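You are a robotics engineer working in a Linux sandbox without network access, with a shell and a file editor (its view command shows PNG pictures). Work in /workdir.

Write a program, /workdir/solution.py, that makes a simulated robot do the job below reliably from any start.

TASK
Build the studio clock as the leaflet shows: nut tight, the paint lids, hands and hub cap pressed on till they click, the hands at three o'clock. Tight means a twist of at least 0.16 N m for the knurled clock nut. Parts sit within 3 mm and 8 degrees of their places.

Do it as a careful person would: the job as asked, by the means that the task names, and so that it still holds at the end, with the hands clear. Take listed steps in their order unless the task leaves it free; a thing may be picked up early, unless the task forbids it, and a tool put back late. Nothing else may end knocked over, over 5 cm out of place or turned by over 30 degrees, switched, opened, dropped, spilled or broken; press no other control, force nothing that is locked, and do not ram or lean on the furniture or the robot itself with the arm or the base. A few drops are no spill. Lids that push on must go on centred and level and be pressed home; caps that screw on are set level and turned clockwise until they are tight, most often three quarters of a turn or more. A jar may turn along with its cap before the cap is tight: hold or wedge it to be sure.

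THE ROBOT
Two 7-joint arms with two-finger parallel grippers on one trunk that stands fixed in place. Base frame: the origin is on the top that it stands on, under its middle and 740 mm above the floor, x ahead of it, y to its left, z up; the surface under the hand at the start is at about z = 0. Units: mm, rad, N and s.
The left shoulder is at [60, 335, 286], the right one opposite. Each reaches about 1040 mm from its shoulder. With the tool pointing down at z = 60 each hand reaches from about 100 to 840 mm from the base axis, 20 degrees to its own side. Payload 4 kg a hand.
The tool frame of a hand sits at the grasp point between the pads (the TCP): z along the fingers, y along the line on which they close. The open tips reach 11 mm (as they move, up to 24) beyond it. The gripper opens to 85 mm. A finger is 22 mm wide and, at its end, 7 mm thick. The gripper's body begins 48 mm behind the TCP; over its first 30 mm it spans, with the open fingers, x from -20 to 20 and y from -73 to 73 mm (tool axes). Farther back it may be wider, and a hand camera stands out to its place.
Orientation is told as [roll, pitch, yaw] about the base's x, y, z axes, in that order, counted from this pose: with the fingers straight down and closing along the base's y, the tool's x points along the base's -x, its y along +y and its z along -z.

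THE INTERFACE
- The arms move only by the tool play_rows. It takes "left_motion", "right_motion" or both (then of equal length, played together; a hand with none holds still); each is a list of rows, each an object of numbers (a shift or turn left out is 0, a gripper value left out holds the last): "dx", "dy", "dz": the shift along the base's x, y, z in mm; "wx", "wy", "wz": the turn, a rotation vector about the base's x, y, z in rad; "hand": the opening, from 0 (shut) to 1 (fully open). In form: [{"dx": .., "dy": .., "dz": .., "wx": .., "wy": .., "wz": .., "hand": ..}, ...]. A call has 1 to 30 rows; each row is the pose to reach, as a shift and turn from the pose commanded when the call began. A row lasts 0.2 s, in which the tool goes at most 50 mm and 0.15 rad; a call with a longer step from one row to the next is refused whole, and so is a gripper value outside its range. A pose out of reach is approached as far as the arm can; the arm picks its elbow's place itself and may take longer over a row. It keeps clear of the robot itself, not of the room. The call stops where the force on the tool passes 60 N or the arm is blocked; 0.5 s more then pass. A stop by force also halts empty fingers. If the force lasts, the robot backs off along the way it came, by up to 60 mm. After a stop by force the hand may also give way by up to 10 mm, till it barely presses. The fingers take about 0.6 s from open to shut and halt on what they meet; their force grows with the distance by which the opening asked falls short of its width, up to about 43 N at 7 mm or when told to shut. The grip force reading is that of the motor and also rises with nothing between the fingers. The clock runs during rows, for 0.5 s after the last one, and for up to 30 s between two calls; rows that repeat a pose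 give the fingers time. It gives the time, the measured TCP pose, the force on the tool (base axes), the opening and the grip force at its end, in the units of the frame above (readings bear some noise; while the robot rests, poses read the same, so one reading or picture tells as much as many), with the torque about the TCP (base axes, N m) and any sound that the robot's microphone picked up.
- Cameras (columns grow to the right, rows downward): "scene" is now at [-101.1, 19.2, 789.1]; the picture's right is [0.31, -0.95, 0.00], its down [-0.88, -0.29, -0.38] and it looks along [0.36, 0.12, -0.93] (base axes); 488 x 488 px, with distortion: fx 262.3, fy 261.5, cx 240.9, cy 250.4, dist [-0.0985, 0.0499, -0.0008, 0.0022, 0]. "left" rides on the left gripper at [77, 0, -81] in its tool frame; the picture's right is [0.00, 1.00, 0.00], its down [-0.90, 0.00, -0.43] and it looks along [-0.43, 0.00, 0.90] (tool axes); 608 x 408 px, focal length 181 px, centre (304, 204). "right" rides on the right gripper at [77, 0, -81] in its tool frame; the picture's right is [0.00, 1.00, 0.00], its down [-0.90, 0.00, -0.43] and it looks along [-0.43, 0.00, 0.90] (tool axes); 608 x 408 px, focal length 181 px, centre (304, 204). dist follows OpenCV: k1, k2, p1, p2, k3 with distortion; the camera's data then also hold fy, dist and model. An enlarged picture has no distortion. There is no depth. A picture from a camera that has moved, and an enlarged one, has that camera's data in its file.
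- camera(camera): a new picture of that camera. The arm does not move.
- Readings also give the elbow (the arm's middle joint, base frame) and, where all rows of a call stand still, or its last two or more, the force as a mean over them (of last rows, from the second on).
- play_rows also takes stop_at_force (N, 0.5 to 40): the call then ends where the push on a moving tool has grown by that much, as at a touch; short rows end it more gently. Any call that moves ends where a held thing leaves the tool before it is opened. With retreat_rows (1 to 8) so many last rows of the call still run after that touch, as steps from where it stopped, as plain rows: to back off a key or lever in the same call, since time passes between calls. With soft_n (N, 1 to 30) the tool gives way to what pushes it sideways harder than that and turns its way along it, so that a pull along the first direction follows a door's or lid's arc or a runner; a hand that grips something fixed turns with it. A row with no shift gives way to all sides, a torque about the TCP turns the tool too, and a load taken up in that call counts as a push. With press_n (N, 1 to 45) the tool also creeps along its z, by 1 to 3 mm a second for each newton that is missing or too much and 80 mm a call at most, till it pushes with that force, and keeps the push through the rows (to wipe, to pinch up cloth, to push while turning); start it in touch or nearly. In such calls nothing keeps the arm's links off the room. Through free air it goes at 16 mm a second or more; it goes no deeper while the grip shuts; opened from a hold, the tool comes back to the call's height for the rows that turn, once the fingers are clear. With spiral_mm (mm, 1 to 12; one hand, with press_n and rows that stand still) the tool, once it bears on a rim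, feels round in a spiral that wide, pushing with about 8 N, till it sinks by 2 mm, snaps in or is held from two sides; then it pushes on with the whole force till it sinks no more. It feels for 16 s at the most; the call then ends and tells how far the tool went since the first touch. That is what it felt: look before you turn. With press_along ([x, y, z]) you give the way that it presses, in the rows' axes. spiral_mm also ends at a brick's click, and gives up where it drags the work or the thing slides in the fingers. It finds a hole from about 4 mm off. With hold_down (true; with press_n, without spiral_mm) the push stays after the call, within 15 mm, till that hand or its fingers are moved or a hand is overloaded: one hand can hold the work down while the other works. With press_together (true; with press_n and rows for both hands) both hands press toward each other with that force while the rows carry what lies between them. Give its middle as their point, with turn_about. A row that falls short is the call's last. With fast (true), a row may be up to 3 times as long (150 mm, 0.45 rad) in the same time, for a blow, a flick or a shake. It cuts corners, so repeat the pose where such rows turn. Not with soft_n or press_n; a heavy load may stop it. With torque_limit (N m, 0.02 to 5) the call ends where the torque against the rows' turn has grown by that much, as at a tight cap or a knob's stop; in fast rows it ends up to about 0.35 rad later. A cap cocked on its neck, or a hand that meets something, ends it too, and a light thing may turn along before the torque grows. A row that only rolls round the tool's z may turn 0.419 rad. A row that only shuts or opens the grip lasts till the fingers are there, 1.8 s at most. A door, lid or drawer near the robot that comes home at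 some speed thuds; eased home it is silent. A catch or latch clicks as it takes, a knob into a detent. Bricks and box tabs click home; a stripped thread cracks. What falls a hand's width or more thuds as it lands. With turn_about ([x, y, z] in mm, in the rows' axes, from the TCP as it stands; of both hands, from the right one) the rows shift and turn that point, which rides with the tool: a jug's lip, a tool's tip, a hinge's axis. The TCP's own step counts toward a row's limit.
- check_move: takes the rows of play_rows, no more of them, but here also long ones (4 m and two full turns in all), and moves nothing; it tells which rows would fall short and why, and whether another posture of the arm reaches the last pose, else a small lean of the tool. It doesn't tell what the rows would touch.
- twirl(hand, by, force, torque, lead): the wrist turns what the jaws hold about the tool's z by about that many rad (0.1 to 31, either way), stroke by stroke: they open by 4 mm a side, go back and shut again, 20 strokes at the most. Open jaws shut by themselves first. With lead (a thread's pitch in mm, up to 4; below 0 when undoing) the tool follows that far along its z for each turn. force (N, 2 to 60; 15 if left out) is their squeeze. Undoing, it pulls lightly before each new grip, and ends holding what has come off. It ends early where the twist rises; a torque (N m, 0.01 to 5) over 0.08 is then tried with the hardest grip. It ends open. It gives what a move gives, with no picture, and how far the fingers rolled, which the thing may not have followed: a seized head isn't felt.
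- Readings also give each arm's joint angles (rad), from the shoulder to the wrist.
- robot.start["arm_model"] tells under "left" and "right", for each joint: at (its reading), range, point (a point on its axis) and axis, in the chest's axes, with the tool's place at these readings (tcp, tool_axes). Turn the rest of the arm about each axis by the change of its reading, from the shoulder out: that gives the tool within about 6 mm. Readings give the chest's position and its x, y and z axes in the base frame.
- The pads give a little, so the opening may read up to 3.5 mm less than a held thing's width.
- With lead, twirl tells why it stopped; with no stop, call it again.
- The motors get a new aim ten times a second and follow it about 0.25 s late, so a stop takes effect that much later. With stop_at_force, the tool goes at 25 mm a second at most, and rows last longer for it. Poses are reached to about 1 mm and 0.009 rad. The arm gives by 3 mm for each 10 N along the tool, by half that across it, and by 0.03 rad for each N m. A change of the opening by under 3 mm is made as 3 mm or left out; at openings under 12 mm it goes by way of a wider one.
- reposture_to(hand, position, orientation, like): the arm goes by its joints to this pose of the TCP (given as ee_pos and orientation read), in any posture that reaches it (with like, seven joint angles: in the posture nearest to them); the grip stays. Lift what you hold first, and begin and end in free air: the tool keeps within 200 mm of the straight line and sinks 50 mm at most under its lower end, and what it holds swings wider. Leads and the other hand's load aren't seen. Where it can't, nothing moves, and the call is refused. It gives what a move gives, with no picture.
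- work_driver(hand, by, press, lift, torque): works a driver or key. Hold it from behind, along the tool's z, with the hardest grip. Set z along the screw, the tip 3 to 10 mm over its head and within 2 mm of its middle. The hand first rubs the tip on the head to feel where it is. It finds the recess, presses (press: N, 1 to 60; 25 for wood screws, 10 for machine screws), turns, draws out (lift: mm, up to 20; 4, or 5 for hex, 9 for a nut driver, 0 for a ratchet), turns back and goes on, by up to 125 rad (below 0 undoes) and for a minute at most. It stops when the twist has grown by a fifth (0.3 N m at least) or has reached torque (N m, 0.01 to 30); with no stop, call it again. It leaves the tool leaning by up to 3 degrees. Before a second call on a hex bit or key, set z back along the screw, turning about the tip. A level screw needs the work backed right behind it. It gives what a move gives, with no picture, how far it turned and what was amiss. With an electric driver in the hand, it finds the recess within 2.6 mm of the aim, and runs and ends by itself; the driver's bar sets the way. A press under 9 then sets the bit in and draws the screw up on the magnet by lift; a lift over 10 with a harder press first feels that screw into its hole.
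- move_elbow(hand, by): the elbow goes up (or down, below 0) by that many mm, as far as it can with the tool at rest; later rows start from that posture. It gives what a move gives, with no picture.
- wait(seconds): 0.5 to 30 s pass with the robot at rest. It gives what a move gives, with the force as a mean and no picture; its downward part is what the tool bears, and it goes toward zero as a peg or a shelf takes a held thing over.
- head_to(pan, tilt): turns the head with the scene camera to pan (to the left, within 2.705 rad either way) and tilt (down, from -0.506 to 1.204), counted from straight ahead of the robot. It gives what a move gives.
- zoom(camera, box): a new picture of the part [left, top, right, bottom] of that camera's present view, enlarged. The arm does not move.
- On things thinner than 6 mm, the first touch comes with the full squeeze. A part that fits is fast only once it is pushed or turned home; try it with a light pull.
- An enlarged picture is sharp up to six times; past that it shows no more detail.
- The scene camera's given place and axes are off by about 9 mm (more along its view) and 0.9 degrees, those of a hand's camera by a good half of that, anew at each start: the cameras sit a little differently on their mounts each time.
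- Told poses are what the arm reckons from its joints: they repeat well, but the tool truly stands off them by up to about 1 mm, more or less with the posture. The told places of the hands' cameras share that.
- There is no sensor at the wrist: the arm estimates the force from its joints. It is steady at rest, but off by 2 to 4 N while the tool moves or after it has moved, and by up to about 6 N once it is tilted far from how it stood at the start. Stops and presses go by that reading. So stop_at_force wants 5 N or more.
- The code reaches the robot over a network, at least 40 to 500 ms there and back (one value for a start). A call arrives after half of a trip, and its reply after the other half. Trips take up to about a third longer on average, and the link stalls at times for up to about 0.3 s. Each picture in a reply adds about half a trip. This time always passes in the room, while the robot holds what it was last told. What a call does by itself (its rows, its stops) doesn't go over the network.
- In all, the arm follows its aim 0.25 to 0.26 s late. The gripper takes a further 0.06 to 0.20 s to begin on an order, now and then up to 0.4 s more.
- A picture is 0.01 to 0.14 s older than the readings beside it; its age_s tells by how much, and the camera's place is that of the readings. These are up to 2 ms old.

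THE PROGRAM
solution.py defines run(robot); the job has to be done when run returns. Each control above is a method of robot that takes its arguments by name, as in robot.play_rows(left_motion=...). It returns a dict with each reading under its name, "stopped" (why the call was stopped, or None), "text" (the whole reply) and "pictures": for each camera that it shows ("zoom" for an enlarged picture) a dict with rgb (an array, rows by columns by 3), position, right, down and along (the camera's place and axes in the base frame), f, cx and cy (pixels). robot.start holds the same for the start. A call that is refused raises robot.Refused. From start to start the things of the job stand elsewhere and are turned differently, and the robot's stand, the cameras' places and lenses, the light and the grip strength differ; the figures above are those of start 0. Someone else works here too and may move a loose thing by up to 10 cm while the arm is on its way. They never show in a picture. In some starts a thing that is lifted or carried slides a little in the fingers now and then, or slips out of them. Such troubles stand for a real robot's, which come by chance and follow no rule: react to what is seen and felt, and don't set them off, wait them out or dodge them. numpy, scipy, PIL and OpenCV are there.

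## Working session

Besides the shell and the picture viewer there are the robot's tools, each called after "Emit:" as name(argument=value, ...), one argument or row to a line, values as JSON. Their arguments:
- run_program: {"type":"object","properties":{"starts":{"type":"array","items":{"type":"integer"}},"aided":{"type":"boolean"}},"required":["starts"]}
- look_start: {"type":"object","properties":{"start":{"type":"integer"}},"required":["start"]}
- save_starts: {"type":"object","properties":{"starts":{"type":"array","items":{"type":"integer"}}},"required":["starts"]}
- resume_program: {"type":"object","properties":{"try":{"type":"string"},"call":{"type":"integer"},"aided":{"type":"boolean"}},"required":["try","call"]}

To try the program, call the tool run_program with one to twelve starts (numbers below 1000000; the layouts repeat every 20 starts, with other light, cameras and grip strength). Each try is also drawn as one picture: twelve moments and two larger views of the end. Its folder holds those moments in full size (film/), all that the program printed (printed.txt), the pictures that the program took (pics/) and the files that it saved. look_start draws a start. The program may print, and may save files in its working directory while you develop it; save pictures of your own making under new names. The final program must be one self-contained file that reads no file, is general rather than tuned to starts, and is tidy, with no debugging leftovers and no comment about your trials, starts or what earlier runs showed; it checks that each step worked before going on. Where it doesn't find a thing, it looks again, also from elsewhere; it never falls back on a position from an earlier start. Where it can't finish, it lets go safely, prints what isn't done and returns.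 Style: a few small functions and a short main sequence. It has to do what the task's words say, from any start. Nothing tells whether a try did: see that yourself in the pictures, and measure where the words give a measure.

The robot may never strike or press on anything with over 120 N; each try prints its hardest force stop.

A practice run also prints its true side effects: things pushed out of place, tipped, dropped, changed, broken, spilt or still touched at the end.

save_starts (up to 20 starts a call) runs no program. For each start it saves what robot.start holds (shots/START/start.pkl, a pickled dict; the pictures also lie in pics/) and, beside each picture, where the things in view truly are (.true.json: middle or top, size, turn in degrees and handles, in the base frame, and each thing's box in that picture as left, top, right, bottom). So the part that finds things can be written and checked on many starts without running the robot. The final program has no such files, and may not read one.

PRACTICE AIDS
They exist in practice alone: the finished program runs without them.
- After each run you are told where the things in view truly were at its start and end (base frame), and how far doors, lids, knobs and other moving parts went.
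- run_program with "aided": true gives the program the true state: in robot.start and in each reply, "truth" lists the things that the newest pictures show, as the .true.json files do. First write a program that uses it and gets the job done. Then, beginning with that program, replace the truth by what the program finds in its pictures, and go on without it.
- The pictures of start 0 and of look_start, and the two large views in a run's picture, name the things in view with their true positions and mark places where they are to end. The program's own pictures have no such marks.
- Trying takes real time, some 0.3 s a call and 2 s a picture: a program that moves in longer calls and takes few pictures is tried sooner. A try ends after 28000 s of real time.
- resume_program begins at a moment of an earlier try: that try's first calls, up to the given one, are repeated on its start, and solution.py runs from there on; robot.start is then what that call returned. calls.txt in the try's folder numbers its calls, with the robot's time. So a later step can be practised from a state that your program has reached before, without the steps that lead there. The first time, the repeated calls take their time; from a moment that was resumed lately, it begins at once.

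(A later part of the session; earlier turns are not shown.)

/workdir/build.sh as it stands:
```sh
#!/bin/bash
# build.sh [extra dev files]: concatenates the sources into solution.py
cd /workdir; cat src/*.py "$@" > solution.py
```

View /workdir/runs/043_start0/film.png

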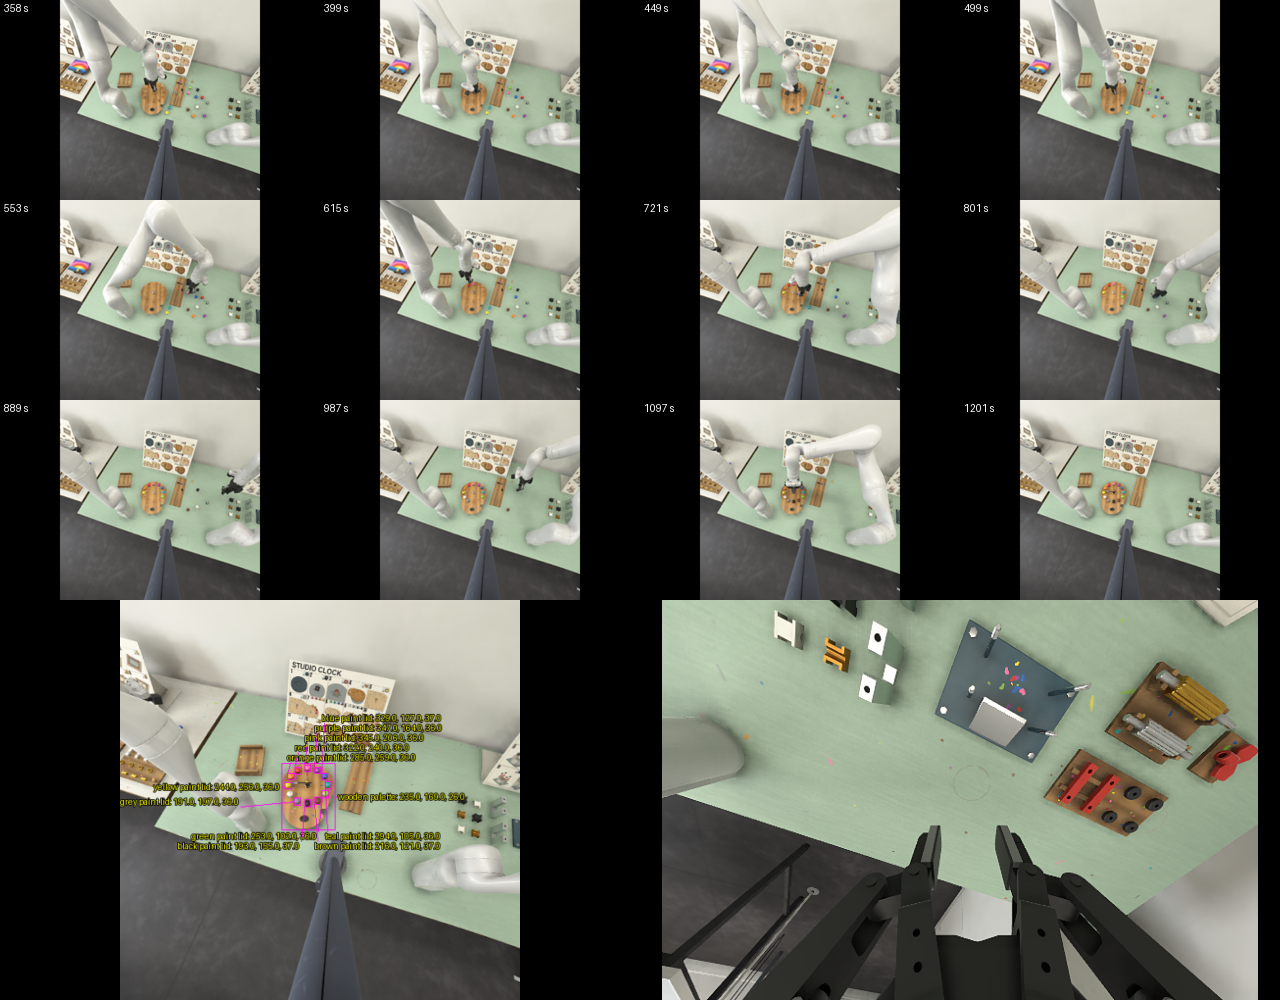

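```bash
cd /workdir && ./build.sh dev/trace.py
```

```text
(no output)
```

Emit:
run_program(
  starts=[1,2,3,4,6,7],
  aided=true,
)

```text
start 1: the program ran to its end; ended at 743 s after 352 calls; force stops 0; side effects: none; picture: runs/044_start1/film.png
truly, at the start (base frame, mm): clock back middle [228.0, 162.0, 15.0], turned -10.0 degrees; clock movement middle [531.0, -337.0, 31.0], turned 68.0 degrees; rubber gasket middle [228.0, -40.0, 17.0], turned -93.0 degrees; wooden palette middle [316.0, 457.0, 34.0], turned 12.0 degrees; brass washer middle [278.0, -42.0, 17.0], turned -93.0 degrees; knurled clock nut middle [327.0, -18.0, 13.0], turned -137.0 degrees; yellow paint lid middle [133.0, -38.0, 11.0], turned -134.0 degrees; orange paint lid middle [125.0, -282.0, 11.0], turned -86.0 degrees; red paint lid middle [328.0, -272.0, 11.0], turned -77.0 degrees; pink paint lid middle [364.0, -131.0, 11.0], turned -86.0 degrees; purple paint lid middle [275.0, -359.0, 11.0], turned -26.0 degrees; blue paint lid middle [325.0, -200.0, 11.0], turned 141.0 degrees; teal paint lid middle [248.0, -131.0, 11.0], turned -104.0 degrees; green paint lid middle [478.0, -155.0, 11.0], turned -84.0 degrees; brown paint lid middle [186.0, -275.0, 11.0], turned 160.0 degrees; black paint lid middle [371.0, -226.0, 11.0], turned -95.0 degrees
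truly, at the end (base frame, mm): clock back middle [228.0, 162.0, 15.0], turned -10.0 degrees; clock movement middle [229.0, 167.0, 35.0], turned -11.0 degrees; rubber gasket middle [228.0, 162.0, 28.0], turned -18.0 degrees; wooden palette middle [316.0, 457.0, 34.0], turned 12.0 degrees; brass washer middle [278.0, -42.0, 17.0], turned -93.0 degrees; knurled clock nut middle [327.0, -18.0, 13.0], turned -137.0 degrees; yellow paint lid middle [133.0, -38.0, 11.0], turned -134.0 degrees; orange paint lid middle [125.0, -282.0, 11.0], turned -86.0 degrees; red paint lid middle [328.0, -272.0, 11.0], turned -77.0 degrees; pink paint lid middle [364.0, -131.0, 11.0], turned -86.0 degrees; purple paint lid middle [275.0, -359.0, 11.0], turned -26.0 degrees; blue paint lid middle [325.0, -200.0, 11.0], turned 141.0 degrees; teal paint lid middle [248.0, -131.0, 11.0], turned -104.0 degrees; green paint lid middle [478.0, -155.0, 11.0], turned -84.0 degrees; brown paint lid middle [186.0, -275.0, 11.0], turned 160.0 degrees; black paint lid middle [371.0, -226.0, 11.0], turned -95.0 degrees
#67 the right arm was stopped: stopped in row 11 (right hand): the held th
#161 the movement does not go in
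#220 the gasket is not down on the movement
#248 the gasket is nowhere to be seen
#273 the gasket is nowhere to be seen
#298 the gasket is nowhere to be seen
#323 the gasket is nowhere to be seen
#348 the gasket is nowhere to be seen
#352 the gasket is nowhere to be seen
CRASH <run_path>.Trouble: the gasket is nowhere to be seen

built 1 cpu 111

start 2: the program ran to its end; ended at 511 s after 250 calls; force stops 0; side effects: none; picture: runs/044_start2/film.png
truly, at the start (base frame, mm): clock back middle [290.0, 256.0, 15.0], turned 140.0 degrees; clock movement middle [569.0, -76.0, 31.0], turned -99.0 degrees; rubber gasket middle [240.0, 40.0, 17.0], turned -90.0 degrees; wooden palette middle [259.0, 558.0, 34.0], turned -12.0 degrees; brass washer middle [290.0, 40.0, 17.0], turned -90.0 degrees; knurled clock nut middle [337.0, 40.0, 13.0], turned -90.0 degrees; yellow paint lid middle [220.0, -52.0, 11.0], turned -110.0 degrees; orange paint lid middle [181.0, -171.0, 11.0], turned 54.0 degrees; red paint lid middle [229.0, -106.0, 11.0], turned -160.0 degrees; pink paint lid middle [367.0, -51.0, 11.0], turned -89.0 degrees; purple paint lid middle [259.0, -177.0, 11.0], turned 125.0 degrees; blue paint lid middle [356.0, -132.0, 11.0], turned -94.0 degrees; teal paint lid middle [269.0, -39.0, 11.0], turned 31.0 degrees; green paint lid middle [462.0, -66.0, 11.0], turned -91.0 degrees; brown paint lid middle [113.0, -41.0, 11.0], turned -38.0 degrees; black paint lid middle [400.0, -124.0, 11.0], turned -54.0 degrees
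truly, at the end (base frame, mm): clock back middle [290.0, 257.0, 15.0], turned 140.0 degrees; clock movement middle [286.0, 252.0, 35.0], turned 140.0 degrees; rubber gasket middle [290.0, 257.0, 26.0], turned 6.0 degrees; wooden palette middle [259.0, 558.0, 34.0], turned -12.0 degrees; brass washer middle [290.0, 40.0, 17.0], turned -90.0 degrees; knurled clock nut middle [337.0, 40.0, 13.0], turned -90.0 degrees; yellow paint lid middle [220.0, -52.0, 11.0], turned -110.0 degrees; orange paint lid middle [181.0, -171.0, 11.0], turned 54.0 degrees; red paint lid middle [229.0, -106.0, 11.0], turned -160.0 degrees; pink paint lid middle [367.0, -51.0, 11.0], turned -89.0 degrees; purple paint lid middle [259.0, -177.0, 11.0], turned 125.0 degrees; blue paint lid middle [356.0, -132.0, 11.0], turned -94.0 degrees; teal paint lid middle [269.0, -39.0, 11.0], turned 31.0 degrees; green paint lid middle [462.0, -66.0, 11.0], turned -91.0 degrees; brown paint lid middle [113.0, -41.0, 11.0], turned -38.0 degrees; black paint lid middle [400.0, -124.0, 11.0], turned -54.0 degrees
#102 the gasket is not down on the movement
#137 the gasket is not where it was
#170 the gasket is not where it was
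#196 the gasket is nowhere to be seen
#221 the gasket is nowhere to be seen
#246 the gasket is nowhere to be seen
#250 the gasket is nowhere to be seen
CRASH <run_path>.Trouble: the gasket is nowhere to be seen

built 1 cpu 90

start 3: the program ran to its end; ended at 566 s after 270 calls; force stops 0; side effects: none; picture: runs/044_start3/film.png
truly, at the start (base frame, mm): clock back middle [301.0, 399.0, 15.0], turned 156.0 degrees; clock movement middle [10.0, 132.0, 31.0], turned 55.0 degrees; rubber gasket middle [190.0, 190.0, 17.0], turned -90.0 degrees; wooden palette middle [197.0, 714.0, 34.0], turned 18.0 degrees; brass washer middle [240.0, 190.0, 17.0], turned -90.0 degrees; knurled clock nut middle [287.0, 190.0, 13.0], turned -90.0 degrees; yellow paint lid middle [186.0, 94.0, 11.0], turned -78.0 degrees; orange paint lid middle [78.0, 32.0, 11.0], turned -49.0 degrees; red paint lid middle [355.0, 10.0, 11.0], turned 81.0 degrees; pink paint lid middle [303.0, 108.0, 11.0], turned -90.0 degrees; purple paint lid middle [219.0, -33.0, 11.0], turned -10.0 degrees; blue paint lid middle [309.0, 57.0, 11.0], turned -53.0 degrees; teal paint lid middle [262.0, 102.0, 11.0], turned -97.0 degrees; green paint lid middle [345.0, 106.0, 11.0], turned -93.0 degrees; brown paint lid middle [153.0, 22.0, 11.0], turned -96.0 degrees; black paint lid middle [440.0, 51.0, 11.0], turned -116.0 degrees
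truly, at the end (base frame, mm): clock back middle [297.0, 387.0, 15.0], turned 159.0 degrees; clock movement middle [296.0, 382.0, 35.0], turned 159.0 degrees; rubber gasket middle [190.0, 190.0, 17.0], turned -90.0 degrees; wooden palette middle [197.0, 714.0, 34.0], turned 18.0 degrees; brass washer middle [240.0, 190.0, 17.0], turned -90.0 degrees; knurled clock nut middle [287.0, 190.0, 13.0], turned -90.0 degrees; yellow paint lid middle [186.0, 94.0, 11.0], turned -78.0 degrees; orange paint lid middle [78.0, 32.0, 11.0], turned -49.0 degrees; red paint lid middle [355.0, 10.0, 11.0], turned 81.0 degrees; pink paint lid middle [303.0, 108.0, 11.0], turned -90.0 degrees; purple paint lid middle [219.0, -33.0, 11.0], turned -10.0 degrees; blue paint lid middle [309.0, 57.0, 11.0], turned -53.0 degrees; teal paint lid middle [262.0, 102.0, 11.0], turned -97.0 degrees; green paint lid middle [345.0, 106.0, 11.0], turned -93.0 degrees; brown paint lid middle [153.0, 22.0, 11.0], turned -96.0 degrees; black paint lid middle [440.0, 51.0, 11.0], turned -116.0 degrees
#76 the right arm was stopped: fell short
#123 the right arm was stopped: fell short
#157 the right arm was stopped: fell short
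#190 the movement does not sit in its place
#225 the movement is not where it was
#265 no arm reaches the movement
#270 no arm reaches the movement
CRASH <run_path>.Trouble: no arm reaches the movement

built 0 cpu 85

start 4: the program ran to its end; ended at 574 s after 278 calls; force stops 0; side effects: none; picture: runs/044_start4/film.png
truly, at the start (base frame, mm): clock back middle [293.0, 301.0, 15.0], turned 169.0 degrees; clock movement middle [497.0, -18.0, 31.0], turned 139.0 degrees; rubber gasket middle [129.0, 105.0, 17.0], turned -92.0 degrees; wooden palette middle [306.0, 604.0, 34.0], turned -2.0 degrees; brass washer middle [179.0, 103.0, 17.0], turned -92.0 degrees; knurled clock nut middle [223.0, 127.0, 13.0], turned 125.0 degrees; yellow paint lid middle [151.0, 19.0, 11.0], turned -108.0 degrees; orange paint lid middle [155.0, -166.0, 11.0], turned 116.0 degrees; red paint lid middle [401.0, -175.0, 11.0], turned -166.0 degrees; pink paint lid middle [353.0, 19.0, 11.0], turned -74.0 degrees; purple paint lid middle [268.0, -96.0, 11.0], turned -80.0 degrees; blue paint lid middle [458.0, 58.0, 11.0], turned -94.0 degrees; teal paint lid middle [249.0, -6.0, 11.0], turned -80.0 degrees; green paint lid middle [399.0, 19.0, 11.0], turned -68.0 degrees; brown paint lid middle [296.0, 9.0, 11.0], turned -176.0 degrees; black paint lid middle [396.0, -89.0, 11.0], turned 119.0 degrees
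truly, at the end (base frame, mm): clock back middle [293.0, 301.0, 15.0], turned 169.0 degrees; clock movement middle [292.0, 296.0, 35.0], turned 168.0 degrees; rubber gasket middle [293.0, 302.0, 42.0], turned 4.0 degrees; wooden palette middle [306.0, 604.0, 34.0], turned -2.0 degrees; brass washer middle [179.0, 103.0, 17.0], turned -92.0 degrees; knurled clock nut middle [223.0, 127.0, 13.0], turned 125.0 degrees; yellow paint lid middle [151.0, 19.0, 11.0], turned -108.0 degrees; orange paint lid middle [155.0, -166.0, 11.0], turned 116.0 degrees; red paint lid middle [401.0, -175.0, 11.0], turned -166.0 degrees; pink paint lid middle [353.0, 19.0, 11.0], turned -74.0 degrees; purple paint lid middle [268.0, -96.0, 11.0], turned -80.0 degrees; blue paint lid middle [458.0, 58.0, 11.0], turned -94.0 degrees; teal paint lid middle [249.0, -6.0, 11.0], turned -80.0 degrees; green paint lid middle [399.0, 19.0, 11.0], turned -68.0 degrees; brown paint lid middle [296.0, 9.0, 11.0], turned -176.0 degrees; black paint lid middle [396.0, -89.0, 11.0], turned 119.0 degrees
#105 the gasket is not down on the movement
#140 the gasket is not where it was
#174 the gasket is not where it was
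#206 the gasket is not where it was
#240 the gasket is not where it was
#274 the gasket is not where it was
#278 the gasket is not where it was
CRASH <run_path>.Trouble: the gasket is not where it was

built 1 cpu 92

start 6: the program ran to its end; ended at 523 s after 255 calls; force stops 0; side effects: none; picture: runs/044_start6/film.png
truly, at the start (base frame, mm): clock back middle [241.0, 215.0, 15.0], turned -169.0 degrees; clock movement middle [629.0, -180.0, 31.0], turned -173.0 degrees; rubber gasket middle [171.0, 6.0, 17.0], turned -94.0 degrees; wooden palette middle [245.0, 517.0, 34.0], turned 1.0 degrees; brass washer middle [221.0, 2.0, 17.0], turned -94.0 degrees; knurled clock nut middle [210.0, 46.0, 13.0], turned -35.0 degrees; yellow paint lid middle [119.0, -18.0, 11.0], turned 101.0 degrees; orange paint lid middle [202.0, -282.0, 11.0], turned 112.0 degrees; red paint lid middle [247.0, -116.0, 11.0], turned -101.0 degrees; pink paint lid middle [356.0, -96.0, 11.0], turned -97.0 degrees; purple paint lid middle [193.0, -234.0, 11.0], turned -146.0 degrees; blue paint lid middle [360.0, -182.0, 11.0], turned 165.0 degrees; teal paint lid middle [309.0, -85.0, 11.0], turned -89.0 degrees; green paint lid middle [474.0, -101.0, 11.0], turned -67.0 degrees; brown paint lid middle [125.0, -121.0, 11.0], turned -125.0 degrees; black paint lid middle [418.0, -199.0, 11.0], turned 172.0 degrees
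truly, at the end (base frame, mm): clock back middle [241.0, 215.0, 15.0], turned -169.0 degrees; clock movement middle [241.0, 210.0, 35.0], turned -169.0 degrees; rubber gasket middle [241.0, 216.0, 33.0], turned -4.0 degrees; wooden palette middle [245.0, 517.0, 34.0], turned 1.0 degrees; brass washer middle [221.0, 2.0, 17.0], turned -94.0 degrees; knurled clock nut middle [210.0, 46.0, 13.0], turned -35.0 degrees; yellow paint lid middle [119.0, -18.0, 11.0], turned 101.0 degrees; orange paint lid middle [202.0, -282.0, 11.0], turned 112.0 degrees; red paint lid middle [247.0, -116.0, 11.0], turned -101.0 degrees; pink paint lid middle [356.0, -96.0, 11.0], turned -97.0 degrees; purple paint lid middle [193.0, -234.0, 11.0], turned -146.0 degrees; blue paint lid middle [360.0, -182.0, 11.0], turned 165.0 degrees; teal paint lid middle [309.0, -85.0, 11.0], turned -89.0 degrees; green paint lid middle [474.0, -101.0, 11.0], turned -67.0 degrees; brown paint lid middle [125.0, -121.0, 11.0], turned -125.0 degrees; black paint lid middle [418.0, -199.0, 11.0], turned 172.0 degrees
#102 the gasket is not down on the movement
#130 the gasket is nowhere to be seen
#161 the gasket is not where it was
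#187 the gasket is nowhere to be seen
#218 the gasket is not where it was
#250 the gasket is not where it was
#255 the gasket is not where it was
CRASH <run_path>.Trouble: the gasket is not where it was

built 1 cpu 92

start 7: the program ran to its end; ended at 634 s after 265 calls; force stops 0; side effects: none; picture: runs/044_start7/film.png
truly, at the start (base frame, mm): clock back middle [267.0, 279.0, 15.0], turned -109.0 degrees; clock movement middle [507.0, -45.0, 31.0], turned 142.0 degrees; rubber gasket middle [132.0, 53.0, 17.0], turned -88.0 degrees; wooden palette middle [337.0, 547.0, 34.0], turned 1.0 degrees; knurled clock nut middle [184.0, 11.0, 13.0], turned 110.0 degrees; yellow paint lid middle [167.0, -40.0, 11.0], turned -164.0 degrees; orange paint lid middle [100.0, -83.0, 11.0], turned -95.0 degrees; red paint lid middle [430.0, -146.0, 11.0], turned 70.0 degrees; pink paint lid middle [486.0, 36.0, 11.0], turned -3.0 degrees; purple paint lid middle [338.0, -201.0, 11.0], turned 21.0 degrees; blue paint lid middle [351.0, -123.0, 11.0], turned -78.0 degrees; teal paint lid middle [226.0, -62.0, 11.0], turned -56.0 degrees; green paint lid middle [346.0, -53.0, 11.0], turned -104.0 degrees; brown paint lid middle [258.0, -126.0, 11.0], turned -4.0 degrees; black paint lid middle [431.0, -57.0, 11.0], turned -126.0 degrees; grey paint lid middle [317.0, -249.0, 11.0], turned -146.0 degrees
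truly, at the end (base frame, mm): clock back middle [267.0, 279.0, 15.0], turned -109.0 degrees; clock movement middle [272.0, 277.0, 35.0], turned -110.0 degrees; rubber gasket middle [267.0, 279.0, 32.0], turned -7.0 degrees; wooden palette middle [337.0, 547.0, 34.0], turned 1.0 degrees; brass washer middle [182.0, 55.0, 17.0], turned -88.0 degrees; knurled clock nut middle [184.0, 12.0, 13.0], turned 110.0 degrees; yellow paint lid middle [167.0, -40.0, 11.0], turned -164.0 degrees; orange paint lid middle [100.0, -83.0, 11.0], turned -95.0 degrees; red paint lid middle [430.0, -146.0, 11.0], turned 70.0 degrees; pink paint lid middle [486.0, 36.0, 11.0], turned -3.0 degrees; purple paint lid middle [338.0, -201.0, 11.0], turned 21.0 degrees; blue paint lid middle [351.0, -123.0, 11.0], turned -78.0 degrees; teal paint lid middle [226.0, -62.0, 11.0], turned -56.0 degrees; green paint lid middle [346.0, -53.0, 11.0], turned -104.0 degrees; brown paint lid middle [258.0, -126.0, 11.0], turned -4.0 degrees; black paint lid middle [431.0, -57.0, 11.0], turned -126.0 degrees
#101 the gasket is not down on the movement
#137 the gasket is not where it was
#162 the gasket is nowhere to be seen
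#195 the gasket is not where it was
#228 the gasket is not where it was
#261 the gasket is not where it was
#265 the gasket is not where it was
CRASH <run_path>.Trouble: the gasket is not where it was

built 1 cpu 93
```

```bash
cd /workdir && ls runs | tail -20
```

```text
033_start17
033_start18
033_start19
033_start21
034_start0
035_start0
036_start0
037_start0
038_start0
039_start0
040_start0
041_start0
042_start0
043_start0
044_start1
044_start2
044_start3
044_start4
044_start6
044_start7
```

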